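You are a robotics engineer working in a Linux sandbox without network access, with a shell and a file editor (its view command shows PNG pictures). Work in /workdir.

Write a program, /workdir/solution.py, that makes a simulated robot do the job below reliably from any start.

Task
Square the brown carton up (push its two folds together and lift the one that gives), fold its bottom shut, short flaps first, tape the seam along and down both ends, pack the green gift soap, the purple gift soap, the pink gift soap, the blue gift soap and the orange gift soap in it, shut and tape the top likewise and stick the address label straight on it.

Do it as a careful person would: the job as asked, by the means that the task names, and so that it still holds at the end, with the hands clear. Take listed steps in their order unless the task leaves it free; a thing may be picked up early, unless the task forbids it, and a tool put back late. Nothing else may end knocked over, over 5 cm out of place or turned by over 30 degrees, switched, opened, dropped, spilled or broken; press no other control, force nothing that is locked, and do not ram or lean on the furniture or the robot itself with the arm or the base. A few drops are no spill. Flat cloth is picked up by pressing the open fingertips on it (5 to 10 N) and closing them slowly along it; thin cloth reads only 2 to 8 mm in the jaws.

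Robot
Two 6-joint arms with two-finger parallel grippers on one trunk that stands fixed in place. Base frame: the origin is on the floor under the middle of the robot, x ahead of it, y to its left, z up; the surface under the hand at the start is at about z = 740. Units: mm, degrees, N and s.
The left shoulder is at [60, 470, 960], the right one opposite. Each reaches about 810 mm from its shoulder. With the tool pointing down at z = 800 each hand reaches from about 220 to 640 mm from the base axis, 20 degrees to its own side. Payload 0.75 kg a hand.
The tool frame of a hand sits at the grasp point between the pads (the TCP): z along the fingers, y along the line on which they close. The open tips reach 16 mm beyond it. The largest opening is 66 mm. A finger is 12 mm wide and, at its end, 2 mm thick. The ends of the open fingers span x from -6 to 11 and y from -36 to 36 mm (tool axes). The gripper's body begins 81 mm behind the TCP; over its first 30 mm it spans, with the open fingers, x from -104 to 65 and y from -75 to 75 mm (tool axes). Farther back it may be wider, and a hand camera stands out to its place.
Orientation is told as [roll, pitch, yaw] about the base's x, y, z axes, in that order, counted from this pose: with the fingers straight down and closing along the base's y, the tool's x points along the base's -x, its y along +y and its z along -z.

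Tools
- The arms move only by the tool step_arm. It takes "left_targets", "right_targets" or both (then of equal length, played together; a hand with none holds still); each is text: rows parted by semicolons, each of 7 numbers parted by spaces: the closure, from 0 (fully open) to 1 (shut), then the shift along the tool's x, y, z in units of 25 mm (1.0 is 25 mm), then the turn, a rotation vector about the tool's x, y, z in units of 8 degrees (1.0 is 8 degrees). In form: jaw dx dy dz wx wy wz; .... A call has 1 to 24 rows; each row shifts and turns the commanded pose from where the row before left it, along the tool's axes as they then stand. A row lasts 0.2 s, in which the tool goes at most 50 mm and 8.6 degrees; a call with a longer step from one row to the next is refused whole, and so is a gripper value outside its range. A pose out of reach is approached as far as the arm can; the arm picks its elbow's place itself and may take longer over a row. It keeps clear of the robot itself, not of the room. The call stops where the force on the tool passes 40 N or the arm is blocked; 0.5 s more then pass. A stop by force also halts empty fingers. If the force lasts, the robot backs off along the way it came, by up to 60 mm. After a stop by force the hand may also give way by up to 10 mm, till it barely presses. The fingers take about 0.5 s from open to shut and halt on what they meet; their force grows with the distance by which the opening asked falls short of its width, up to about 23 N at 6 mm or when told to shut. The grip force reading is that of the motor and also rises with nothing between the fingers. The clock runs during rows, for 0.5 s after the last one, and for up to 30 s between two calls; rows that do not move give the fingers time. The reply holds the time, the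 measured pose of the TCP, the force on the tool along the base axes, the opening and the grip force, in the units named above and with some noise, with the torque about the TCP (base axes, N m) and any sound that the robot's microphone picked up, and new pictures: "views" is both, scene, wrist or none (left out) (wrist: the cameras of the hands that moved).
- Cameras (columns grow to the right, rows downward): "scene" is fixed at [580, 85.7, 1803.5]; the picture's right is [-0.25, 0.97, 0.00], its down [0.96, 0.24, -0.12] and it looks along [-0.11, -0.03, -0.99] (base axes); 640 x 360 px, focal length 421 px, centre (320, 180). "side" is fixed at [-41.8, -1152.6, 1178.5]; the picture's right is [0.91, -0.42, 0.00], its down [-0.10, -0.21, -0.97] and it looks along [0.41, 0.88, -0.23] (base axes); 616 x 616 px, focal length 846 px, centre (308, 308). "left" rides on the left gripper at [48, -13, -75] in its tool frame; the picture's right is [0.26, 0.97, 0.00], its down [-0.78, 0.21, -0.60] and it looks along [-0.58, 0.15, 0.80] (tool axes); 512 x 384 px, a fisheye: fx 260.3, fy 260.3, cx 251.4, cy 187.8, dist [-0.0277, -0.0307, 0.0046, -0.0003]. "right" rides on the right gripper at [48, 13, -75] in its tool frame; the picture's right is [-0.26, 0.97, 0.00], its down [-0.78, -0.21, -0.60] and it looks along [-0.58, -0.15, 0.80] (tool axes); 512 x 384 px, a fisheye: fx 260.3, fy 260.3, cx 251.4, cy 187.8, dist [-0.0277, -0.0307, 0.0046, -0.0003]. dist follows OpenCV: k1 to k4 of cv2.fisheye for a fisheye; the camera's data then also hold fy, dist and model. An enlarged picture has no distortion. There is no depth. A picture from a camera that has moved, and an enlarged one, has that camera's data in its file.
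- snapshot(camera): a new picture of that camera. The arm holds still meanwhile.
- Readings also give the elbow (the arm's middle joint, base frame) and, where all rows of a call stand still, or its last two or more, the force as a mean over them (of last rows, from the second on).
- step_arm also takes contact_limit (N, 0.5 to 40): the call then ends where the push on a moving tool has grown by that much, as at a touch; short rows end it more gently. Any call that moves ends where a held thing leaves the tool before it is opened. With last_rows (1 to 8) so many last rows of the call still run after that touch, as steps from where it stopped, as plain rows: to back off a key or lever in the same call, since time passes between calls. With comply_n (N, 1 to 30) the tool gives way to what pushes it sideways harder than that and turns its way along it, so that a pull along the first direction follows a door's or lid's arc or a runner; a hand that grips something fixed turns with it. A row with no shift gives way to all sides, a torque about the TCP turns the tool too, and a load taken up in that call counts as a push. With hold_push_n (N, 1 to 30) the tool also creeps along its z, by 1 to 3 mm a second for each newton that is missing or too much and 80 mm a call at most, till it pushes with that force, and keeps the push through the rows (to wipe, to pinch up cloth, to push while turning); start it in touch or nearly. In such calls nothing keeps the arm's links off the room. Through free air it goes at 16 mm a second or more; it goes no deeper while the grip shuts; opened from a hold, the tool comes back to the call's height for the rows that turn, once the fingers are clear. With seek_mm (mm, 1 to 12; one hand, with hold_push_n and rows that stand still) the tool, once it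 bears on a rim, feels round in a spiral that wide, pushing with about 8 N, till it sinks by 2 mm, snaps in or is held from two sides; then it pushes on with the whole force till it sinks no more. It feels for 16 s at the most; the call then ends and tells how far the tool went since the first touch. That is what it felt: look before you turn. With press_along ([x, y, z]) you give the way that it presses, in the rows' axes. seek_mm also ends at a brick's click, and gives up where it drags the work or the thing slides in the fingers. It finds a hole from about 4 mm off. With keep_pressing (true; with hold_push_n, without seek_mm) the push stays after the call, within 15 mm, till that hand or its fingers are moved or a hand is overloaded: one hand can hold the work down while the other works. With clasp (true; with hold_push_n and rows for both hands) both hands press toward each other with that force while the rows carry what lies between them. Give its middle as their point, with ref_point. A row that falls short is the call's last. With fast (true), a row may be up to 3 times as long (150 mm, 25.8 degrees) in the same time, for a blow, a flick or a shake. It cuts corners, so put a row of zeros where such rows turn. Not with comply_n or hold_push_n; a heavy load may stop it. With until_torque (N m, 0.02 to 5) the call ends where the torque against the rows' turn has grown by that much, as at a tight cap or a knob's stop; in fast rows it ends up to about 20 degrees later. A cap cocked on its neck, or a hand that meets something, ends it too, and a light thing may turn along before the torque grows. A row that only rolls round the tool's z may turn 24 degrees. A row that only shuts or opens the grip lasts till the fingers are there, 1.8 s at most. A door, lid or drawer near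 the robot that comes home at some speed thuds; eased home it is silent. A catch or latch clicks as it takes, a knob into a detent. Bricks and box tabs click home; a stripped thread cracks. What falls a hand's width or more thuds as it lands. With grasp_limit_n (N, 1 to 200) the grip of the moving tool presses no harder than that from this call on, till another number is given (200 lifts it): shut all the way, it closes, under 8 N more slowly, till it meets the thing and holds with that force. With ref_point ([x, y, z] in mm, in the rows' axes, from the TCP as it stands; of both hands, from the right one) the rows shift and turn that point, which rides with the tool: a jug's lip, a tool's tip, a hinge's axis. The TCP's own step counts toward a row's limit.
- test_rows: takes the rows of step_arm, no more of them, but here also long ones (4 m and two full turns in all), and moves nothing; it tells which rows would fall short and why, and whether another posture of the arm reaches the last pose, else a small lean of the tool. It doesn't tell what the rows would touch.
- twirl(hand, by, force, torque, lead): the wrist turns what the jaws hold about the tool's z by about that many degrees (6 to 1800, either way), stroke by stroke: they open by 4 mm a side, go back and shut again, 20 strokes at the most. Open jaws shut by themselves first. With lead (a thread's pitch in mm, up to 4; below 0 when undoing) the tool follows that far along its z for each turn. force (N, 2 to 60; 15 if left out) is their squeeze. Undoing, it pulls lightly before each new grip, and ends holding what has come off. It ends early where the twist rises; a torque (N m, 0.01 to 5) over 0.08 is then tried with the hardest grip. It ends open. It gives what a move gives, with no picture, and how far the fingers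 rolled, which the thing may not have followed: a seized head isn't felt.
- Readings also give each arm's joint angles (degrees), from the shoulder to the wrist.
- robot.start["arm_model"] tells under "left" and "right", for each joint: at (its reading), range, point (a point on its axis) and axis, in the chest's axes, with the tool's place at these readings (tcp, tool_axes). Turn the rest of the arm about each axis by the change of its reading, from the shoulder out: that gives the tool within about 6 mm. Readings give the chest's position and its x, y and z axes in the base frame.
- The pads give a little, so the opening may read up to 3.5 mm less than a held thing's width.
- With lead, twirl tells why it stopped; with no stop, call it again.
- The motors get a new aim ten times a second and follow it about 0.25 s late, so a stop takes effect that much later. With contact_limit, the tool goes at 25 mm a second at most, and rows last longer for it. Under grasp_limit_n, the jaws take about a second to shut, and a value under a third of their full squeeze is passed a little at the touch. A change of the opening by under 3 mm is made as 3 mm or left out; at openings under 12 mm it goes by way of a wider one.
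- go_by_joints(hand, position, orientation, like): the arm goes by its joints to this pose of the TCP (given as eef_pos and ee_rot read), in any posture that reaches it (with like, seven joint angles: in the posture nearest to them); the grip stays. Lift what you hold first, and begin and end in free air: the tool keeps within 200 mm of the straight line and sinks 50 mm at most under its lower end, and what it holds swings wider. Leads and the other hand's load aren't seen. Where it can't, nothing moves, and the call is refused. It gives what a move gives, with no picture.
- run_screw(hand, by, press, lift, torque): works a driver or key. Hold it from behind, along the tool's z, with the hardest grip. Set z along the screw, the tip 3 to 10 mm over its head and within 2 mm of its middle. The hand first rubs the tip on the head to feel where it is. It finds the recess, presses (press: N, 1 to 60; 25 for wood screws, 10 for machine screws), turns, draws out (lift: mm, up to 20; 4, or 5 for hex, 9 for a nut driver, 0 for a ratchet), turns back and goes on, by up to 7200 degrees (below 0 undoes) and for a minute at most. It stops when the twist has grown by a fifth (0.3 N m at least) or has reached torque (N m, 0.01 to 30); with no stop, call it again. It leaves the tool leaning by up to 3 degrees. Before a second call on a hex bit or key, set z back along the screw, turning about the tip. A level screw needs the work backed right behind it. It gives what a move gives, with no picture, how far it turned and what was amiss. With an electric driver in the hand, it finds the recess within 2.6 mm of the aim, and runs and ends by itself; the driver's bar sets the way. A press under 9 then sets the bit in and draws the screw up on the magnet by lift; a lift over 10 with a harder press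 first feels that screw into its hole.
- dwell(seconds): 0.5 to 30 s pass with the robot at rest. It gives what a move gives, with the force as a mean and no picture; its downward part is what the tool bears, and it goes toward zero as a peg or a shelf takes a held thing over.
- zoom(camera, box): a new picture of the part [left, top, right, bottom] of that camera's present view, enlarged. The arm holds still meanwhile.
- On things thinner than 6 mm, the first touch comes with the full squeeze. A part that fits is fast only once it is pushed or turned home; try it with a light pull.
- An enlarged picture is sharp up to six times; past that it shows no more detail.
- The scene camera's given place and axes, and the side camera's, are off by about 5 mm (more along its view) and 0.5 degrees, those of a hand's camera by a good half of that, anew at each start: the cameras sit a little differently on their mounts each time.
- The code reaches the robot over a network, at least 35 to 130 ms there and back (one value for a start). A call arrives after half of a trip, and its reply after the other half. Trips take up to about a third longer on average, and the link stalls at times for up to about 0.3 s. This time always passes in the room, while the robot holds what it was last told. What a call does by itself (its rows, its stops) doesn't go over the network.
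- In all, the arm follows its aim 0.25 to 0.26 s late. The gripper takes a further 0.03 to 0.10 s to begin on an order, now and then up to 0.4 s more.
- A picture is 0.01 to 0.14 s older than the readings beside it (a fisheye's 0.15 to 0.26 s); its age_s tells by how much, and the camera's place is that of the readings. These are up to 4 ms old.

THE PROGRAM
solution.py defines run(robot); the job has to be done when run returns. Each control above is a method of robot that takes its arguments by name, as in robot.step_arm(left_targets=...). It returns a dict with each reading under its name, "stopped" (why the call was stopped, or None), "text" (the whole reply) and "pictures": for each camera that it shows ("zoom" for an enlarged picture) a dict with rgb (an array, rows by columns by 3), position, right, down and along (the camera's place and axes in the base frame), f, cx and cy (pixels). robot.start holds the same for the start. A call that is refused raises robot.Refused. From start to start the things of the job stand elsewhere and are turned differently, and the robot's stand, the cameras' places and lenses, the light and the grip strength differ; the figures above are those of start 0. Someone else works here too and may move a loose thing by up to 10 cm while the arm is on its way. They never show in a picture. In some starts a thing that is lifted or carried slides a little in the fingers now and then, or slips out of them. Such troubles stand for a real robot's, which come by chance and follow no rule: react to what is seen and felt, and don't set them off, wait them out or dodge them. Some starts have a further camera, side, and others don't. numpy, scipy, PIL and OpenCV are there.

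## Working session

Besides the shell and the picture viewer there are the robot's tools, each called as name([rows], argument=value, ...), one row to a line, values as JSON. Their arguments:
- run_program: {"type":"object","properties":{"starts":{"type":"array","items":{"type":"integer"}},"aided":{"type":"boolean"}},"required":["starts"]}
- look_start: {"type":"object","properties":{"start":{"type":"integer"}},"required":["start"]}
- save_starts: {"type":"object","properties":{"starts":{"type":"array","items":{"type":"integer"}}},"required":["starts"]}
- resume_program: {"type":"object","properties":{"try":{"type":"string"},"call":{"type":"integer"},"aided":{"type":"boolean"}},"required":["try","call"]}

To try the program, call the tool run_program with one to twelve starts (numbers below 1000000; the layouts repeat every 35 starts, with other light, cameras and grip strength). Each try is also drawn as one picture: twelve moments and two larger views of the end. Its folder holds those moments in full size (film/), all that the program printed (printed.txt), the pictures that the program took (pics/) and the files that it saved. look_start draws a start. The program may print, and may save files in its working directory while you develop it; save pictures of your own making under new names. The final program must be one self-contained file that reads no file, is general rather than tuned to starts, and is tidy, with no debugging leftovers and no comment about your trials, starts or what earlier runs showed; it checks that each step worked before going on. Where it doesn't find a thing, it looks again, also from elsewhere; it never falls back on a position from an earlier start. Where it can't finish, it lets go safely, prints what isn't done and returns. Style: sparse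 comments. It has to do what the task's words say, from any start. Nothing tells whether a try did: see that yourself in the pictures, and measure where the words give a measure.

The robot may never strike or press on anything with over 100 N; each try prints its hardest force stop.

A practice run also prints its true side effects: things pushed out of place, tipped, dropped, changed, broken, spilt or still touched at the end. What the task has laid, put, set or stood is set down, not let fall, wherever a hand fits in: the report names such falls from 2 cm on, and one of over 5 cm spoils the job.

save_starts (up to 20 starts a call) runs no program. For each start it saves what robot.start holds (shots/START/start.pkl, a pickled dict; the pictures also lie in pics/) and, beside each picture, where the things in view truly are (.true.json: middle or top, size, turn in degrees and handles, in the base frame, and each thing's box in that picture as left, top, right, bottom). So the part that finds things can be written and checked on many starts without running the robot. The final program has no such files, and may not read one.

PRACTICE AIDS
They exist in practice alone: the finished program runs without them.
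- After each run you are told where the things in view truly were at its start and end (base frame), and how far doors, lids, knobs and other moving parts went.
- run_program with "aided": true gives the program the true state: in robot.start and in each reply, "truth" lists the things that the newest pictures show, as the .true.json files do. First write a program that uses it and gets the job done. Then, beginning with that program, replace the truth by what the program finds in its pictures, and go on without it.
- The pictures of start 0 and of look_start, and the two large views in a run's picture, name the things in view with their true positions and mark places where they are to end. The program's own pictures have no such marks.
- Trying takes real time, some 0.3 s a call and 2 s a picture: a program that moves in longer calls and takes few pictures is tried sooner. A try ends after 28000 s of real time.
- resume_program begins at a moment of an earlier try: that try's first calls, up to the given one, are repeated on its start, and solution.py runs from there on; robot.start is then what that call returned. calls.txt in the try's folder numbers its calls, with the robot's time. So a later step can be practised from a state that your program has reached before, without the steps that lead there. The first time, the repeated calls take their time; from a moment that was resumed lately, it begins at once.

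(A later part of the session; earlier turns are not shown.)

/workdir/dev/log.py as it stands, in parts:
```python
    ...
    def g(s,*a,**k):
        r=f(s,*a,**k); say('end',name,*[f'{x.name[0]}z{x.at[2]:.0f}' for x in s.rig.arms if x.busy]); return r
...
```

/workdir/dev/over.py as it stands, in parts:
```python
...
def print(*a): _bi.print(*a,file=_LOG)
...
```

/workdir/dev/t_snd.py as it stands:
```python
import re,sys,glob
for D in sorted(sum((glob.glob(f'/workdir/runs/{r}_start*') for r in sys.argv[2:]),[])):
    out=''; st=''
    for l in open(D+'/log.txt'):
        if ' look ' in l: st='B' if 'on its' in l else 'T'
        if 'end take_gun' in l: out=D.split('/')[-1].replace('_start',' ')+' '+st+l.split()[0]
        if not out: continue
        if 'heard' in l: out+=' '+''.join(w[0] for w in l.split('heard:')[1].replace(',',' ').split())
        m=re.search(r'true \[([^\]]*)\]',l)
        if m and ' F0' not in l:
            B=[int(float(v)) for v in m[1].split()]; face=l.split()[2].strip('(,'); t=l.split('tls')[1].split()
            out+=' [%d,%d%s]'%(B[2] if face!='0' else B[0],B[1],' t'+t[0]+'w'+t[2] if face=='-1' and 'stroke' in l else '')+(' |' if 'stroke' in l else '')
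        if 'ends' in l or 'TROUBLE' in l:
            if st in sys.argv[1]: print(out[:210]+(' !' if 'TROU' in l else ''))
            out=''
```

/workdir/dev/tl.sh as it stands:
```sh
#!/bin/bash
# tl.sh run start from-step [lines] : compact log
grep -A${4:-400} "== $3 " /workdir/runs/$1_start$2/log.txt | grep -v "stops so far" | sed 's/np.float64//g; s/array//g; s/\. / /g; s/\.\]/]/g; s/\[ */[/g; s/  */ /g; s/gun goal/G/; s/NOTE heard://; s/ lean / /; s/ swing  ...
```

```bash
cd /workdir && dev/tl.sh 130 52 5 34; echo; dev/tl.sh 130 43 17 62 | grep -v "gap\|end \|look\|glance"
```

```text
#212 == 5 tape the bottom t377 real439
#223 followed 6 l at [92 -1 8] lag [0 1 -3] push [1 1 -8]
#226 end hold_shut lz914
#232 glance (([5., 0]), 0)
#242 gap 23.6 N 10.4 lag [-0.4 -0.4 0.5]
#245 gap 22.0 N 26.7 lag [0.7 1.3 1.9]
#246 end take_gun lz914 rz891
#249 see -1 [-0 -0 0 4 -0] 0.49 goal [-145 3 -49] [-149 5 -53] F0 g22.0 true [-150 5 -49] [-1 1 -0] tls -50 1 -4
#250 see -1 [-0 -0 0 2 0] 0.50 goal [-143 2 -48] [-148 4 -53] F0 g22.0 true [-149 4 -50] [-1 1 -0] tls -50 1 -4
#257 FORCE r 27 [26 0 -8] [8 45 61 67 74 -43] ['stroke', 'stroke', 'land']
#258 FORCE r 27 [26 -1 -7] [8 44 62 68 74 -44] ['stroke', 'stroke', 'land']
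#259 FORCE r 28 [27 -2 -8] [8 44 62 68 74 -44] ['stroke', 'stroke', 'land']
#261 see -1 [0 -1 0 4 -0] 0.51 goal [-126 -0 -49] [-126 -0 -47] F5 g22.0 true [-127 -0 -46] [-0 -0 1] tls -50 1 -3
#262  rip
#263  rip
#269  snap
#275 gap 22.0 N 7.9 lag [0.8 -3.1 -0.1]
#278 end put_gun
#278 TROUBLE the roller is caught ['tape:1480', 'run_tape:2063', 'run_tape:1532', 'stroke:2096'] l[212 753 1203] gap66.0 r[393 -245 923] gap36.0
#280 w88 b[90 92 90 90] t[? ? 1 2]
#285 look on its [380 -21 49 86 94 73 79 77] moved [-3 5 0] w? b[90 92 90 90] t[? ? 1 ?]
#295 followed 4 l at [92 -1 6] lag [-0 1 -1] push [-1 -0 -1]
#298 end hold_shut lz914
#303 glance (([4., -0]), 0)
#315 gap 22.4 N 10.1 lag [0.1 0.2 -1.2]
#318 gap 22.0 N 26.5 lag [0.9 1.4 0.5]
#319 end take_gun lz914 rz882
#322 see -1 [-1 -0 0 4 1] 0.51 goal [-144 6 -49] [-147 7 -51] F0 g22.0 true [-148 6 -47] [-1 -0 -1] tls -51 2 -4
#323 see -1 [-1 -0 0 3 1] 0.50 goal [-144 6 -49] [-147 7 -51] F0 g22.0 true [-148 6 -47] [-1 -0 -1] tls -51 2 -4
#327 FORCE r 27 [26 2 -9] [7 47 57 66 76 -40] ['lift', 'go', 'trim']
#334 see -1 [-1 -1 0 4 1] 0.52 goal [-124 -1 -49] [-124 1 -46] F5 g22.0 true [-127 0 -47] [-1 -1 1] tls -50 2 -3
#335  rip
#336  rip
#342  snap
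#349 gap 22.0 N 8.8 lag [0.3 -1.8 -1.5]

#650 == 17 tape the top t1106 real1377
#660 followed 5 l at [91 -1 9] lag [1 1 -4] push [2 1 -5]
#688 see -1 [1 -0 0 -0 -3] 0.48 goal [-143 -7 -49] [-142 -7 -53] F0 g21.7 true [-145 -3 -50] [1 -0 -1] tls -47 11 -2
#689 see -1 [1 0 0 0 -3] 0.49 goal [-143 -6 -49] [-142 -6 -53] F0 g21.7 true [-146 -4 -51] [1 -1 -0] tls -47 11 -2
#695 FORCE r 30 [26 1 -13] [7 56 59 74 72 -60] ['stroke', 'stroke', 'land']
#697  rip
#698  snap, rip
#699  snap, rip
#699 FORCE r 31 [28 -0 -13] [7 56 58 74 73 -57] ['stroke', 'stroke', 'land']
#700 see -1 [1 -1 0 -0 -3] 0.45 goal [-124 -1 -44] [-124 -4 -46] F5 g22.0 true [-129 -2 -47] [1 -2 0] tls -49 10 -2
#701  snap, rip
#701 FORCE r 30 [28 0 -12] [7 54 58 74 74 -57] ['stroke', 'stroke', 'roll']
#702  rip
#704 stroke (-1, -48, 0, 2) True 5 goal [-125 0 0] [-119 -2 6] F5 g22.0 true [-122 -3 9] [3 -2 0] tls -50 9 -1
#706 see 0 [1 0 0 1 -3] 0.43 goal [-86 6 35] [-83 4 36] F0 g22.0 true [-90 4 36] [1 -2 1] tls -23 -0 -3
#714  rip
#717 see 0 [2 0 0 -2 -0] 0.43 goal [-91 0 6] [-91 -1 6] F5 g22.3 true [-90 0 14] [2 1 -2] tls -24 -0 -1
#718  rip
#719  rip, rip
#721 stroke (0, -91, 30, 3) True 4 goal [30 3 7] [21 1 7] F5 g22.3 true [18 -4 14] [3 2 -2] tls -21 -0 1
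#729 FORCE l 27 [-5 6 26] [39 37 84 52 44 -82] ['run_tape', 'run_tape', 'hold_down']
#730 see 0 [2 -1 0 1 -1] 0.50 goal [20 1 3] [11 -1 3] F5 g22.3 true [17 -9 14] [4 -0 -3] tls -21 -0 4
#731  rip
#732  rip
#734 stroke (0, 30, 102, 2) True 2 goal [102 3 7] [95 0 7] F5 g22.3 true [93 -1 14] [2 2 -0] tls -21 1 -1
#736 see 0 [1 -0 0 3 -2] 0.44 goal [95 6 29] [98 7 26] F0 g22.0 true [97 -1 30] [2 -4 -3] tls -20 3 5
#738 see 1 [1 0 0 -1 1] 0.61 goal [144 3 -16] [149 5 -17] F0 g21.7 true [152 3 -10] [0 -1 -1] tls 59 2 5
#741 FORCE r 27 [-3 25 -10] [98 51 57 -72 77 35] ['lift', 'go', 'trim']
#742 FORCE r 28 [-3 26 -10] [98 51 57 -72 76 35] ['lift', 'go', 'trim']
#743 FORCE r 28 [-2 26 -10] [96 50 58 -72 76 35] ['stroke', 'land', 'roll']
#745  rip
#745 FORCE r 29 [-6 27 -9] [96 50 58 -73 76 36] ['stroke', 'stroke', 'land']
#746  rip
#747  snap
#747 FORCE r 27 [-3 25 -9] [93 49 60 -74 76 29] ['stroke', 'stroke', 'land']
#762 w? b[? 90 90 ?] t[? 90 90 90]
#776 followed 4 l at [90 0 6] lag [2 -0 -1] push [1 0 -0]
#801 see -1 [1 -0 0 -0 -1] 0.51 goal [-143 -3 -49] [-141 -3 -53] F0 g21.7 true [-144 -3 -52] [1 -1 -1] tls -48 13 -1
#802 see -1 [1 -1 0 0 -1] 0.51 goal [-143 -3 -49] [-141 -3 -54] F0 g21.7 true [-144 -3 -52] [1 -1 -1] tls -48 13 -1
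#807 FORCE r 28 [25 2 -12] [7 56 58 74 73 -60] ['stroke', 'land', 'roll']
#810  rip
#810 FORCE r 30 [28 -1 -12] [7 56 58 74 73 -61] ['stroke', 'stroke', 'land']
#811  snap, rip
#813 see -1 [1 -1 0 -0 -2] 0.51 goal [-124 -1 -44] [-124 -2 -45] F5 g22.0 true [-128 1 -45] [1 -2 0] tls -49 11 -1
#814  rip
#814 FORCE r 31 [28 0 -12] [7 54 58 74 74 -58] ['stroke', 'stroke', 'roll']
#815  rip
#816  rip
#817 stroke (-1, -48, 0, 2) True 5 goal [-128 0 0] [-119 -1 6] F5 g22.3 true [-121 -5 10] [3 -4 -0] tls -51 9 -0
```

```bash
cd /workdir/dev && cat t_mv.py; python3 t_mv.py 130_start43 686 765 | cut -c1-150; ./tl.sh 130 43 17 | grep -v "gap\|end \|glance" | sed -n '42,44p;55,100p'
```

```text
"t_mv.py run_start [first n] [last n]: how the carton's parts move from picture to picture"
import re,sys,glob,pickle,numpy as np
D=glob.glob(f'/workdir/runs/{sys.argv[1]}')[0]; L=open(D+'/log.txt').read().split('\n')
a,b=int(sys.argv[2]),int(sys.argv[3]); ref={}; what={}
for l in L:
    if not l.startswith('#'): continue
    n=int(l.split()[0][1:])
    if ' look ' in l and n<=a: box=[float(v) for v in re.findall(r'\[([^\]]*)\]',l)[0].split()]
    if ' see ' in l or ' stroke ' in l or ' look ' in l: what[n]=' '.join(l.split()[1:3])+' '+(re.search(r' F\d+',l) or [''])[0]
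t=np.radians(box[2]); nn=np.array([np.cos(t),np.sin(t),0]); u=np.array([-nn[1],nn[0],0]); C=np.array([box[0],box[1],740]); f=lambda v:np.array([v@u,v@nn,v[2]])
K=sys.argv[4].split(',') if len(sys.argv)>4 else ['inside','brown carton','back wall','left wall','right wall']
for p in sorted(glob.glob(D+'/shot/*.pkl')):
    n=int(p[-8:-4])
    if not a<=n<=b: continue
    T={t['name'].replace('brown carton ',''):t for t in pickle.load(open(p,'rb'))['truth']}; out=[]
    for k in K:
        if k in T:
            v=f(np.array(T[k].get('centre',T[k].get('top')))-C); new=k not in ref; d=v-ref.setdefault(k,v); out.append(('@' if new else ' ')+'%4.0f%4.0f%4.0f'%tuple(v if new else d))
        else: out.append(' '*13)
    print(n,what.get(n,'').ljust(16),' |'.join(out))
688 see -1  F0       @   1   3   8 |@   1 -74  47 |@   3  81  47 |              |@ 114   4  47
689 see -1  F0           0   0   0 |    0   0   0 |    0   0   0 |              |    0   0   0
700 see -1  F5           0   0   0 |    0   0   0 |    0   0   0 |              |    0   0   0
704 stroke (-1,  F5      0   0   0 |    0   0   0 |    0   0   0 |              |    0   0   0
706 see 0  F0            0   0   0 |    0   0   0 |    0   0   0 |              |    0   0   0
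717 see 0  F5            0   0   0 |    0   0   0 |    0   0   0 |              |    0   0   0
721 stroke (0,  F5       0   0   0 |    0   0   0 |    0   0   0 |              |    0   0   0
730 see 0  F5            0   0   0 |    0   0   0 |    0   0   0 |              |    0   0   0
734 stroke (0,  F5       0   0   0 |    0   0   0 |    0   0   0 |              |    0   0   0
736 see 0  F0            0   0   0 |    0   0   0 |    0   0   0 |              |    0   0   0
738 see 1  F0            0   0   0 |    0   0   0 |    0   0   0 |              |    0   0   0
761                      0   0   0 |    0   0   0 |              |@-110   3  47 |             
762                      0   0   0 |    0   0   0 |              |    0   0   0 |             
#810  rip
#810 FORCE r 30 [28 -1 -12] [7 56 58 74 73 -61] ['stroke', 'stroke', 'land']
#811  snap, rip
#832  rip, rip
#834 stroke (0, -91, 30, 3) True 5 goal [30 3 8] [19 -0 8] F5 g22.3 true [19 -6 14] [3 1 -2] tls -21 -0 1
#842 FORCE l 28 [-7 6 27] [39 37 84 51 45 -82] ['run_tape', 'run_tape', 'hold_down']
#843 see 0 [3 -0 0 2 0] 0.49 goal [25 -1 5] [14 -5 4] F5 g22.3 true [19 -12 14] [4 -0 -3] tls -21 -0 4
#844  rip
#845  rip
#847 stroke (0, 30, 102, 2) True 2 goal [102 3 8] [93 2 8] F5 g22.3 true [95 0 15] [3 4 -0] tls -22 0 -2
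#849 see 0 [2 0 0 3 -1] 0.46 goal [96 3 29] [95 5 30] F0 g21.7 true [93 3 34] [3 -1 -0] tls -20 2 1
#851 see 1 [2 1 0 0 2] 0.60 goal [143 5 -16] [148 8 -16] F0 g21.7 true [150 3 -8] [2 -1 -0] tls 59 1 5
#856 FORCE r 28 [-4 26 -10] [96 50 58 -72 76 35] ['stroke', 'land', 'roll']
#858  rip
#858 FORCE r 28 [-6 26 -9] [96 50 58 -73 76 35] ['stroke', 'stroke', 'land']
#860  snap
#874 w? b[? 90 90 ?] t[? 90 90 90]
#878 look standi [398 -42 54 91 96 110 48 42] moved [0 0 0] w? b[? 90 ? ?] t[90 90 90 90]
#887 followed 4 l at [91 -1 5] lag [1 1 -0] push [2 0 1]
#914 see -1 [1 -0 0 -1 -1] 0.47 goal [-141 -7 -49] [-139 -12 -54] F0 g21.7 true [-143 -6 -53] [1 -0 -0] tls -47 12 -2
#915 see -1 [1 -0 0 -1 -1] 0.50 goal [-142 -5 -49] [-139 -10 -54] F0 g21.7 true [-143 -9 -53] [1 -1 -1] tls -47 13 -1
#922 FORCE r 29 [26 0 -12] [7 56 58 74 73 -61] ['stroke', 'stroke', 'land']
#923  rip
#924  snap, rip
#925 FORCE r 30 [28 -1 -12] [7 56 58 75 73 -61] ['stroke', 'stroke', 'land']
#926 see -1 [2 -2 0 -1 -2] 0.48 goal [-126 -3 -52] [-126 -3 -51] F5 g22.0 true [-128 -1 -49] [2 -1 -0] tls -48 12 -0
#927  snap, rip
#928  rip
#934  snap
#945 w? b[? 90 90 ?] t[? 90 90 90]
#950 look standi [398 -42 53 91 98 112 48 42] moved [0 0 0] w? b[? 90 ? ?] t[90 90 90 90]
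#960 followed 4 l at [93 -1 6] lag [-1 1 -1] push [-1 1 -2]
#985 see -1 [1 -0 0 0 -2] 0.50 goal [-143 -3 -49] [-140 -2 -52] F0 g21.7 true [-144 -0 -50] [1 -1 -1] tls -48 13 -2
#986 see -1 [0 -1 0 0 -1] 0.53 goal [-143 -2 -49] [-140 -1 -53] F0 g21.7 true [-144 -0 -50] [1 -1 -1] tls -48 13 -2
#991 FORCE r 28 [24 2 -13] [6 56 59 75 73 -62] ['stroke', 'land', 'roll']
#993 FORCE r 30 [27 -0 -12] [6 55 60 75 73 -62] ['stroke', 'stroke', 'land']
#994  rip
#997 see -1 [1 -1 0 -0 -2] 0.51 goal [-125 -2 -44] [-125 -4 -44] F5 g22.0 true [-129 -2 -42] [1 -2 -0] tls -50 12 -2
#998  rip
#999  rip
#1005  snap
#1016 w? b[? 90 90 ?] t[? 90 90 90]
#1019 FAILED Trouble('the roller is caught') ['attempt:1191', 'told:2038', 'tape:1480', 'run_tape:2063', 'run_tape:1532']
#1021 w? b[? 90 ? ?] t[90 90 90 90]
```

```bash
cd /workdir/dev && python3 t_snd.py B 130 | cut -c1-200; python3 t_snd.py T 130 128 | cut -c1-200
```

```text
130 39 B#251 [-52,-2] r r [-4,-4 t-48w-1] | r r [-96,-1] rr rr [25,-2] | [26,-2] r r [98,-5] | r [-21,-16] [-13,16] r [-67,7] |
130 43 B#243 [-47,1] r r [16,8 t-54w-2] | r [-97,0] rr rr r [20,1] | [20,-4] r r [92,-3] | r [-3,-10] r r [-52,-8] | s
130 46 B#247 [-46,0] r r [17,4 t-56w-2] | [-92,-1] rr rr [21,4] | [21,0] r r [91,0] | r [-13,-4] r r [-57,2] | s
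130 52 B#246 [-46,0] r r s !
130 52 B#319 [-47,0] r r s !
130 52 B#392 r [-46,2] r r s !
130 52 B#464 [-47,-1] r r s !
130 53 B#251 [-53,-1] r r [-6,-1 t-49w-4] | r [-86,-9] [-88,3] rr rr [22,13] | [24,11] r r [99,16] | r [-17,-9] [-16,11] [-13,7] r r [-63,7] | s
130 55 B#259 [-46,0] r r r [9,4 t-52w-2] | r r [-89,3] rrr rr [24,1] | [25,0] r r [101,3] | r [-9,2] r r [-56,-5] | s
130 57 B#305 [-55,-4] r r [-7,-4 t-46w-2] | r [-83,0] rr rr [27,-3] | [29,-6] r r [98,-1] | r [-15,-7] r [-61,-7] | s
130 58 B#270 r [-44,2] r r r [18,-2 t-52w-1] | [-93,5] rr rr [24,-3] | [24,0] r r [100,0] | r r [-14,-12] [-10,6] [-59,10] | s
130 63 B#254 [-52,-1] r r [-4,0 t-50w-3] | r [-88,-3] r rr r [23,-6] | [24,-6] r r r [95,-4] | r [-14,-1] r r [-61,-1] | s
130 65 B#248 [-51,3] r r [15,5 t-55w-3] | r r [-89,3] rrr rr [24,-4] | [25,-4] [27,8] r r [101,3] | r [-16,-5] r r [-59,-1] | s
128 40 T#717 r [-52,5] sr r [-11,5 t-46w-2] | r r [-88,4] rr rr [26,2] | [25,5] r r [92,1] | r [-12,-1] r rsr [-63,2] | s
128 46 T#740 r [-45,4] r sr s r [-43,2] rsr r [-4,1 t-47w-0] | r [-96,3] rr rr [18,-5] | [20,-9] r r [102,-3] | r [-15,-10] r rsr [-56,1] | s
128 49 T#1050 r [-51,3] sr r [-11,-2 t-44w-5] | r r [-91,-3] rr rr [34,-2] | [34,-2] r r [104,-2] | r [-10,-6] r rsr [-64,-10] | s
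128 56 T#680 r [-41,0] r r [7,3 t-51w-3] | r [-101,6] rr rr [21,-6] | [22,-5] r r [93,-1] | r [-15,3] [-13,-2] r rsr [-61,-2] | s
128 69 T#911 r [-47,-3] sr sr [-47,-2] sr r [7,-5 t-52w1] | r [-89,-4] rr rr [28,-9] | [28,-3] r r [94,-1] | r [-16,-7] r rsr [-63,-2] | s
128 99 T#1014 r [-45,-1] sr r [-4,2 t-49w0] | r [-101,-2] rr rr [22,4] | [22,4] [22,-7] r r [89,-2] | r [-10,1] r rsr [-60,1] | s
128 99 T#1146 r [-44,0] r r [-2,3 t-49w0] | r [-102,-2] rr rr [17,-4] | r [18,4] r r [92,-3] | r [-12,0] r rsr [-65,-2] | s
128 99 T#1258 rsr [-46,-1] r r [-2,2 t-50w-0] | r [-102,0] rr rr [20,8] | [22,3] [20,-10] r r [95,-10] | r [-12,-1] r rsr [-61,1] | s
128 99 T#1392 r [-45,1] r r [1,3 t-49w1] | [-101,2] rr rr [17,-3] | [19,3] [25,-8] r r [89,-7] | r [-7,3] r rsr [-57,2] | s
128 99 T#1521 r sr [-46,-1] sr r [-6,2 t-47w1] | r [-100,0] rr rr [22,-2] | [22,-3] r r [89,-2] | r [-7,3] r rsr [-59,0] | s
128 99 T#1636 r [-43,0] r r [3,4 t-49w0] | [-102,2] rr rr [19,6] | [18,6] [28,-4] r r [93,-6] | r [-7,2] r rsr [-57,1] | s
128 99 T#1770 r [-44,2] r r [7,6 t-50w-0] | [-102,4] rr rr [19,-4] | [20,-5] r r [95,2] | r [-8,2] r rsr [-62,2] | s
128 99 T#1886 r [-43,0] r r [3,5 t-49w-0] | [-102,1] rr rr [17,2] | [17,2] [24,-9] r rr [91,-5] | r [-8,3] r rsr [-57,2] | s
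128 99 T#2019 r [-45,0] r r [-4,3 t-48w1] | [-100,8] s [-97,-8] rr s [-95,-11] r rr [19,-11] | s !
128 99 T#2141 r [-45,-1] r r [1,2 t-50w0] | [-102,-3] s [-91,5] [-94,-8] r s r [-100,-8] rr rr [17,-6] | [19,-10] r r [93,-7] | r [-10,-1] r rsr [-60,1] | s
128 99 T#2307 r [-46,5] r [-3,4 t-49w1] | r [-101,4] rr rr [21,0] | [21,0] r r [90,7] | r [-10,1] r rsr [-62,0] | s
128 99 T#2423 r [-49,2] sr r [-7,3 t-48w1] | [-101,5] s [-98,-7] r [-95,2] r rr [13,-11] | [13,-11] r rr [87,-2] | r [-8,0] r rsr [-59,-2] | s
130 39 T#735 r [-51,-6] sr r [-1,-8 t-46w0] | r r [-85,-5] rr rr [27,-10] | [29,-5] r r [96,-2] | r [-12,-8] r rsr [-63,-4] | s
130 43 T#685 r sr sr [-47,-2] sr r [9,-3 t-50w-1] | r [-90,0] r rr [18,-4] | [17,-9] r r [93,-1] | r r s !
130 43 T#798 r sr [-45,1] r r r [10,-5 t-51w-0] | r [-93,5] rr rr [19,-6] | [19,-12] r r [95,0] | r s !
130 43 T#911 r sr [-49,-1] sr r s !
130 43 T#982 r [-42,-2] r r s !
130 46 T#701 r [-47,2] sr r s !
130 46 T#775 r [-46,3] sr r r s !
130 46 T#847 r [-48,4] sr r r [8,-3 t-50w-0] | r [-90,-1] rr rr [24,-6] | [24,-6] r r [91,0] | r [-13,-6] r rsr [-56,4] | s
130 53 T#751 r [-54,-10] r r [-53,-5] sr sr [-46,3] sr r [-1,8 t-52w-1] | r [-87,-9] rr rr [27,-1] | r [31,-5] [35,2] r r [105,11] | [-16,-8] r [-14,8] [-14,9] r sr sr [-16,8] r sr [-64,7] | s
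130 53 T#978 r r [-54,-10] r r [-54,-1] s [13,22 t-55w-4] | r [-86,0] rr rr [26,-4] | [25,0] r r [97,5] | r [-14,5] r rsr [-58,4] | s
130 55 T#740 r sr sr [-46,-3] sr r s !
130 55 T#811 r [-50,-1] sr r [-2,-2 t-49w-0] | r r [-91,-1] rr rr [25,-6] | [26,-1] r r [104,2] | r [-9,-4] r rsr [-57,-5] | r s
130 57 T#763 r [-47,2] sr r [-2,3 t-45w-1] | r [-92,3] rr rr [22,2] | [22,-3] r r [97,0] | r [-13,0] r rsr [-57,0] | r s
130 58 T#714 r [-46,-1] sr r r [8,-9 t-48w2] | r [-84,4] rr rr [33,-5] | [34,-1] r r [109,-8] | r r [-16,-10] r [-18,12] r sr [-67,2] | s
130 65 T#785 r [-50,2] sr r r [9,-1 t-52w1] | r [-94,6] rr rr [21,-4] | [22,7] r r [97,8] | r [-18,0] r sr [-60,-4] | s
```

```bash
cd /workdir/dev && cat > t_dz.py <<'EOF'
import re,glob,numpy as np
rows=[]
for f in sorted(glob.glob('/workdir/runs/1[23][0468]_start*/log.txt')):
    if int(f.split('/')[3][:3])<124: continue
    z=None; k=0
    for l in open(f):
        v=[[float(x) for x in g.split()] for g in re.findall(r'\[([-\d\. ]*)\]',l)]
        if 'stroke (0, 30' in l and len(v)>2: z=(v[1][2],v[2][2],v[2][0]); k=0; free=None
        if ' see 1 ' in l and z and len(v)>3:
            if ' F0 ' in l and free is None: free=(v[2][2],v[3][2])
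            elif k==0 and ' F0 ' not in l and free: k=1; rows.append((*z,*free,v[1][2],v[2][2],v[3][2],float(re.search(r' g([\d.]+)',l)[1])))
R=np.array(rows); print(len(R)); np.set_printoptions(precision=2,suppress=True,linewidth=150)
print('seamread seamtrue seamx freeread freetrue goal read true gap'); print(R.mean(0),R.std(0),sep='\n'); print(np.corrcoef(R.T)[7])
for cols in ([0],[0,8]):
    A=np.c_[R[:,cols],np.ones(len(R))]; c=np.linalg.lstsq(A,R[:,7],rcond=None)[0]; print(c,(R[:,7]-A@c).std())
EOF
python3 t_dz.py; ./tl.sh 130 59 0 12; ./tl.sh 130 99 1 70 | grep -v "felt\|FORCE" | cut -c1-200 | head -40; ./tl.sh 130 63 17 12
```

```text
96
seamread seamtrue seamx freeread freetrue goal read true gap
[ 11.06  14.83  96.3  -13.3  -15.12 -11.84 -10.43 -12.98  23.67]
[5.2  1.97 6.19 3.59 4.53 2.48 3.46 4.58 0.78]
[-0.18  0.35 -0.13  0.1   0.41  0.28  0.75  1.   -0.22]
[ -0.15 -11.27] 4.513474570459368
[-0.2  -1.54 25.62] 4.3584378902930565
#0 == 0 find the things t0 real0
#43 label (([-74., 22]), (-2.9))
#52 TROUBLE the carton was not found ['survey:1236', 'look:1964', 'look:1223', 'find:650'] l[225 667 1112] gap66.0 r[344 -552 1342] gap66.0
#58 label (([-74., 22]), (-2.9))
#65 TROUBLE the carton was not found ['survey:1236', 'look:1964', 'look:1223', 'find:650'] l[227 669 1112] gap66.0 r[346 -552 1342] gap66.0
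#71 label (([-74., 22]), (-2.9))
#78 TROUBLE the carton was not found ['survey:1236', 'look:1964', 'look:1223', 'find:650'] l[225 667 1111] gap66.0 r[345 -555 1344] gap66.0
#84 label (([-74., 22]), (-2.9))
#91 TROUBLE the carton was not found ['survey:1236', 'look:1964', 'look:1223', 'find:650'] l[225 671 1112] gap66.0 r[344 -555 1345] gap66.0
#93 FAILED Trouble('the carton was not found') ['attempt:1191', 'told:2038', 'survey:1236', 'look:1964', 'look:1223']
#46 == 1 square the carton t77 real78
#64 look lying [444 26 8 2 0 0 0 0] moved [4 -1 0] true-est [-2.1 -5.2 -1.1] w? b[0 0 0 0] t[? -0 ? ?]
#96 NOTE left hand : row 5 (row 5: the arm would meet the robot's body; short by 4.0 mm and 1.0 degrees)
#97 end pin lz744
#98 look lying [447 26 8 2 0 0 0 0] moved [3 0 0] true-est [-1.8 -5.3 -1.1] w? b[0 0 -0 0] t[? -0 0 ?]
#112 STOP stopped in row 1 (right hand): the force on the tool passed its limit at 40 N (t
#112 lift dip44 17/4.1
#112 TROUBLE stopped in row 1 (right hand): the force on the tool passed its limit at 40 N (the readings are from after the stop); the commanded pose 
#114 w? b[0 0 -0 0] t[? ? ? ?]
#115 NOTE left hand : row 2 (row 2: the arm would meet the robot's body; short by 17.0 mm and 1.0 degrees)
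#123 look lying [446 26 8 2 1 1 0 -2] moved [0 0 0] true-est [-2.1 -5.5 -1 ] w? b[0 -0 0 0] t[? ? ? ?]
#139 look lying [444 26 8 2 0 0 0 0] moved [4 -1 0] true-est [-2.2 -5.3 -1.1] w? b[0 -0 0 0] t[? -0 ? ?]
#158 NOTE left hand : row 4 (row 4: the arm would meet the robot's body; short by 5.0 mm and 1.0 degrees)
#159 NOTE left hand : row 1 (row 1: the arm would meet the robot's body; short by 5.0 mm and 1.0 degrees)
#160 end pin lz744
#161 look lying [447 25 8 2 0 0 0 0] moved [3 -1 0] true-est [-2.1 -5.3 -1.1] w? b[0 -0 -0 0] t[? -0 0 ?]
#176 STOP stopped in row 1 (right hand): the force on the tool passed its limit at 40 N (t
#176 lift dip43 12/4.3
#176 TROUBLE stopped in row 1 (right hand): the force on the tool passed its limit at 40 N (the readings are from after the stop); the commanded pose 
#178 w? b[0 -0 -0 0] t[? ? ? ?]
#179 NOTE left hand : row 3 (row 3: the arm would meet the robot's body; short by 14.0 mm and 0.0 degrees)
#187 look lying [447 24 8 2 0 1 0 -1] moved [0 0 0] true-est [-2.1 -5.5 -1 ] w? b[0 -1 0 0] t[? ? ? ?]
#201 look lying [443 26 7 2 0 0 0 0] moved [3 0 -1] true-est [-2.3 -5.4 -1.1] w? b[0 -1 0 0] t[? -0 ? -1]
#224 end pin lz744
#225 look lying [445 26 7 2 0 0 0 0] moved [2 0 0] true-est [-2.3 -5.5 -1.1] w? b[0 -0 -0 0] t[? -0 0 ?]
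#269 lift dip50 14/4.2 16/4.2/3,2 16/4.2/4,2 16/4.1/5,1 18/5.2/13,5 16/4.0/-5,0 16/4.0/-6,1 16/4.0/-7,-0 16/4.0/-5,-0 15/4.0/-5,-1 16/4.0/-5,-1
#275 look lying [448 31 8 10 0 0 0 0] moved [3 5 1] true-est [-1.8 -5.7 -0.4] w? b[-0 -1 0 1] t[? -0 ? -1]
#275 TROUBLE the carton is not square ['square:1287'] l[97 739 1169] gap15.2 r[296 -615 1148] gap65.9
#277 w? b[? ? ? ?] t[? ? ? ?]
#280 look lying [448 31 8 10 -1 2 1 -7] moved [0 0 0] w? b[? ? ? ?] t[? ? ? ?]
#294 look lying [443 28 8 2 0 0 0 0] moved [3 1 0] true-est [-2.5 -5.6 -1.1] w? b[-0 -0 0 0] t[0 -0 ? ?]
#316 end pin lz744
#317 look lying [445 27 8 2 0 0 0 0] moved [2 -1 0] true-est [-2.7 -5.8 -0.1] w? b[-0 0 -0 0] t[? -0 0 ?]
#339 lift dip48 13/4.1 18/3.8/2,-1 17/3.8/2,-2 18/3.8/1,-3 19/5.5/12,3 24/8.7/33,11
#339 TROUBLE the carton is caught or has slipped from under the finger ['square:1284', 'lift_fold_:2072', 'lift_fold:1376'] l[333 -5 744] gap0.0 r[390
#341 w? b[-0 0 -0 1] t[? ? 1 -1]
#343 NOTE left hand : row 2 (row 2: the arm would meet the robot's body; short by 22.0 mm and 1.0 degrees)
#346 FAILED Trouble('the carton is caught or has slipped from under the finger') ['attempt:1191', 'told:2038', 'square:1284', 'lift_fold_:2072', 'lift
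#348 w? b[-0 0 -0 1] t[? ? ? -1]
#696 == 17 tape the top t1163 real1460
#707 followed 6 l at [91 -0 9] lag [1 0 -4] push [1 -0 -9]
#710 end hold_shut lz842
#710 TROUBLE the right hand cannot reach [468 -414 911] and on ['tape:1478', 'g:2013', 'take_gun:1507', 'approach:395'] l[351 -45 842] gap65.3 r[333 -
#712 w88 b[90 ? 90 90] t[90 ? 89 90]
#718 look standi [418 -107 47 93 110 95 52 49] moved [1 -1 0] true-est [1.4 1.1 -1 ] 3 w88 b[90 ? ? 90] t[89 89 52 53]
#730 followed 6 l at [91 0 9] lag [1 -0 -4] push [3 1 -8]
#733 end hold_shut lz842
#733 TROUBLE the right hand cannot reach [468 -414 911] and on ['tape:1478', 'g:2013', 'take_gun:1507', 'approach:395'] l[351 -44 842] gap65.8 r[333 -
#735 w88 b[90 ? 90 90] t[90 90 90 90]
#741 look standi [418 -106 47 93 111 90 52 49] moved [0 0 0] true-est [1.3 0.7 -1 ] 3 w88 b[90 ? ? 90] t[89 89 52 53]
#753 followed 6 l at [91 -1 9] lag [1 1 -4] push [3 1 -8]
#756 end hold_shut lz842
```

```bash
cd /workdir && wc -l f/*.py && cat f/f_gun.py
```

```text
  142 f/a_geo.py
  419 f/b_arm.py
  153 f/c_pic.py
  159 f/d_fit.py
  108 f/e_see.py
  179 f/f_gun.py
  413 f/g_job.py
  330 f/h_job.py
   14 f/i_run.py
 1917 total
# ------------------------------------------------------------------------------------ the tape gun

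GUN_IN_HAND = frame(vec(cos(41.5), 0, -sin(41.5)), vec(0, -1, 0))
GUN_GRIP, ROLLER = vec(44, 0, -11), vec(231, -34, 0)        # from the middle of the handle
GUN_FACES = np.array(prism([(-60, -10.5), (69, -10.5), (69, 10.5), (-60, 10.5)], -15, 15)
                     + prism([(128 + 53 * cos(angle), 27 + 53 * sin(angle)) for angle in range(0, 360, 30)], -24, 24)
                     + [[(72, -14, -29), (240, -34, -29), (163, 43, -29), (72, 43, -29)]])
GUN_CARRY = vec(10, 0, 90, 0, 60, -60)
FIRST_END, SEAM, LAST_END = -1, 0, 1
TOUCHING, CLEAR = 12, 28


class Gun:
    """The tape gun in a hand, whose working point is the roller.

    Its long lever makes it nod in the jaws and pries them open; the camera and their gap tell how far.
    The roller has to lie flat, so the gun is brought into reach mostly by turning it in the plane that it
    rolls on. It is kept off the upright, where the hand is too stiff.
    """

    # For each face: the place that is hardest to reach; tilt, lean and swing at ease and when stretched; pushes.
    FACES = {FIRST_END: (-10, (-51, 0, -1), (-47, 16, -4), (5, 7, 8)),
             SEAM: (-91, (-22, 1, -1), (-16, 6, -10), (5, 7, 8)),
             LAST_END: (-12, (61, 0, 2), (54, 14, 5), (6.5, 8, 9))}

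    def __init__(self, arm, eye, box):
        self.arm, self.eye, self.box, self.sounds = arm, eye, box, arm.rig.sounds
        self.snug, self.angles, self.aside = arm.gap, {}, {FIRST_END: 0, SEAM: 3, LAST_END: 3}
        self.believe(np.zeros(5))
        for face in self.FACES:
            self.choose_angles(face)

    def believe(self, state):
        """The state is the turn about the tool's y and z, how far the handle has slid out, and a level shift."""
        self.state, self.axes = state, rot_z(state[1]) @ rot_y(state[0]) @ GUN_IN_HAND
        self.arm.tip = self.axes @ (ROLLER - GUN_GRIP - UP * state[2]) + state[3:] @ self.arm.rot[:2]

    def pried(self):
        return 8.3 * np.sqrt(max(self.arm.gap - self.snug - .15, 0))

    def see(self, face):
        """Find the gun in the hand; tell whether it was seen well enough."""
        def shape(states):
            axes = rot @ Rotation.from_euler("yz", states[:, :2], True).as_matrix() @ GUN_IN_HAND
            grip = tcp - axes[..., 2] * states[:, 2:3] + states[:, 3:] @ np.eye(2, 3)
            return np.einsum("sij,qkj->sqki", axes, GUN_FACES - GUN_GRIP) + grip[:, None, None]

        tcp, rot, _ = self.arm.forward(self.arm.q)
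        nod, pry, slide = self.state[:3]
        pry, doubt = (pry, 2) if face else (self.pried() / 3, self.pried() / 3 + 2)
        edges = Edges(self.eye.close_up(tcp + rot @ self.arm.tip / 4, 360), tcp)
        fits = [edges.fit(shape, vec(nod, pry, slide + more, 0, 0), vec(15, doubt, .7 * more, 4, 4), vec(2, 2, 1, 1, 1))
                for more in (0, 16)]
        state, score = fits[int(fits[1][1] > 1.3 * fits[0][1])]
        if not 15 < self.arm.gap < 30:
            raise Trouble("the gun slipped")
        if score > .22:
            self.believe(state)
        return score > .22

    def pose(self, at, tilt, lean, swing):
        u = self.box.u
        down, back = -UP * cos(tilt) - u * sin(tilt), -u * cos(tilt) + UP * sin(tilt)
        rot = rot_z(swing) @ turn(u, -lean) @ np.column_stack([down, back, np.cross(down, back)])
        return To(at, rot @ self.axes.T, 1, ZERO)

    def on(self, face, along, off=None, push=0):
        """The roller's axle `off` from a face, or as far from it as it is now."""
        box, aside = self.box, self.aside[face]
        at, out = (box.at(face * (LONG + 2), aside, along), face * box.u) if face else (box.at(along, aside, 0), UP)
        if off is None:
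            off = (self.arm.at - at) @ out
            if abs(off - TOUCHING) > 22:
                raise Trouble("the roller has missed the carton")
        return self.pose(at + out * off, *self.angles[face]).pushing(-push * out)

    def choose_angles(self, face):
        along, easy, stretched, _ = self.FACES[face]
        for angles in np.linspace(easy, stretched, 17):
            self.angles[face] = angles + vec(0, 0, abs(face) * np.clip(self.box.corner - 90, -2, 2))
            if norm(self.arm.wrist(self.on(face, along, TOUCHING))) < REACH:
                break

    def roll(self, *way):
        for waypoint in way:
            self.arm.move(waypoint, speed=25, spin=15)
            if norm(self.arm.lag) > 28:
                raise Trouble("the roller is caught")

    def gauge(self, face):
        if face or self.arm.row.push.any():
            self.believe(np.r_[self.state[0], face * self.pried() if face else self.pried() ** 2 / 14, self.state[2:]])

    def lift(self, face, along):
        self.arm.move(self.on(face, along, CLEAR)._replace(rot=None))
        self.gauge(face)
        self.arm.go(self.on(face, along, CLEAR))

    def land(self, face, along, most):
        """Once down, the roller does not slide sideways, so it is lifted to be set right."""
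        arm = self.arm
        for _ in range(3):
            self.see(face)
            if arm.row.push.any():
                miss = (arm.at - self.box.top) @ self.box.n
                if abs(miss) < 7:
                    return
                self.aside[face] = np.clip(self.aside[face] - miss / 2, -9, 9)
                self.lift(face, along)
                self.see(face)
            self.choose_angles(face)
            self.lift(face, along)
            self.roll(self.on(face, along, TOUCHING))
            push = 0
            for _ in range(5):
                push = max(push, min(push + most / 3, max(most - 3, 3.5) if face and self.pried() > 7 else most))
                arm.move(self.on(face, along, push=push), To(), speed=25, spin=15)
                self.gauge(face)

    def stroke(self, face, first, last, rips):
        """Roll along a face, harder each time, until the tape has been heard to unroll that often in one piece."""
        for count, push in enumerate(self.FACES[face][-1]):
            if count:
                self.lift(face, last)
                self.arm.move(self.on(face, first, CLEAR), speed=60)
            start = len(self.sounds)
            self.land(face, first, push)
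            for along in ((first + last) / 2, last, last):
                self.roll(self.on(face, along, push=norm(self.arm.row.push)))
                self.gauge(face)
            pieces = " ".join(self.sounds[start:]).split("snap")
            if pieces[0 if face == LAST_END else -1].count("rip") >= rips:
                return True
        return False

    @property
    def cuts(self):
        return self.sounds.count("snap")

    def carry(self, *way):
        """To the first of these poses, with the gun hanging free and the wrist bent down."""
        choices = self.arm.postures(way)
        if not choices:
            raise Trouble(f"the gun cannot reach {way[0].at.round()} and on")
        self.arm.glide([GUN_CARRY, choices[0][1]])

    def bring(self):
        self.carry(self.on(SEAM, -160, 60), self.on(FIRST_END, -40, CLEAR), self.on(LAST_END, -55, CLEAR))
        self.arm.move(self.pose(self.box.at(-150, 0, 0), *self.angles[FIRST_END] + vec(12, 0, 0)),
                      self.on(FIRST_END, -48, CLEAR))
        if not self.see(FIRST_END) or self.state[2] > 10:
            raise Trouble("the gun does not sit well in the jaws")

    def over_first_edge(self):
        self.arm.move(self.on(FIRST_END, 0, CLEAR - 6), self.on(FIRST_END, CLEAR + 6, CLEAR - 8),
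                      self.on(SEAM, -91, CLEAR + 4), speed=60)

    def over_last_edge(self):
        self.arm.move(self.on(SEAM, 102, CLEAR + 4))
        self.see(SEAM)
        self.choose_angles(LAST_END)
        self.arm.move(self.pose(self.box.at(118, 0, CLEAR), 25, 4, 0), self.on(LAST_END, 12, CLEAR),
                      self.on(LAST_END, -12, CLEAR), speed=60)

    def cut(self):
        """Tip the blade into the tape, and take the gun off the wall."""
        arm, pressing, cuts = self.arm, self.arm.goal, self.cuts
        for tilt in (44, 39, 34):
            if self.cuts == cuts:
                self.roll(self.pose(pressing.at, tilt, *self.angles[LAST_END][1:]).pushing(pressing.push))
        arm.shift(self.box.u * 30, speed=30)

    def leave(self):
        """Up by the shoulder alone, as the friction of a stretched elbow would pass for a collision."""
        arm, above = self.arm, self.box.at(0, 0, 90)
        arm.glide([arm.row.wanted - vec(0, max(above[2] - arm.at[2], 0) / 10, 0, 0, 0, 0)], speed=70)
        arm.move(self.pose(above, 0, 5, 0), speed=70, spin=25)
```

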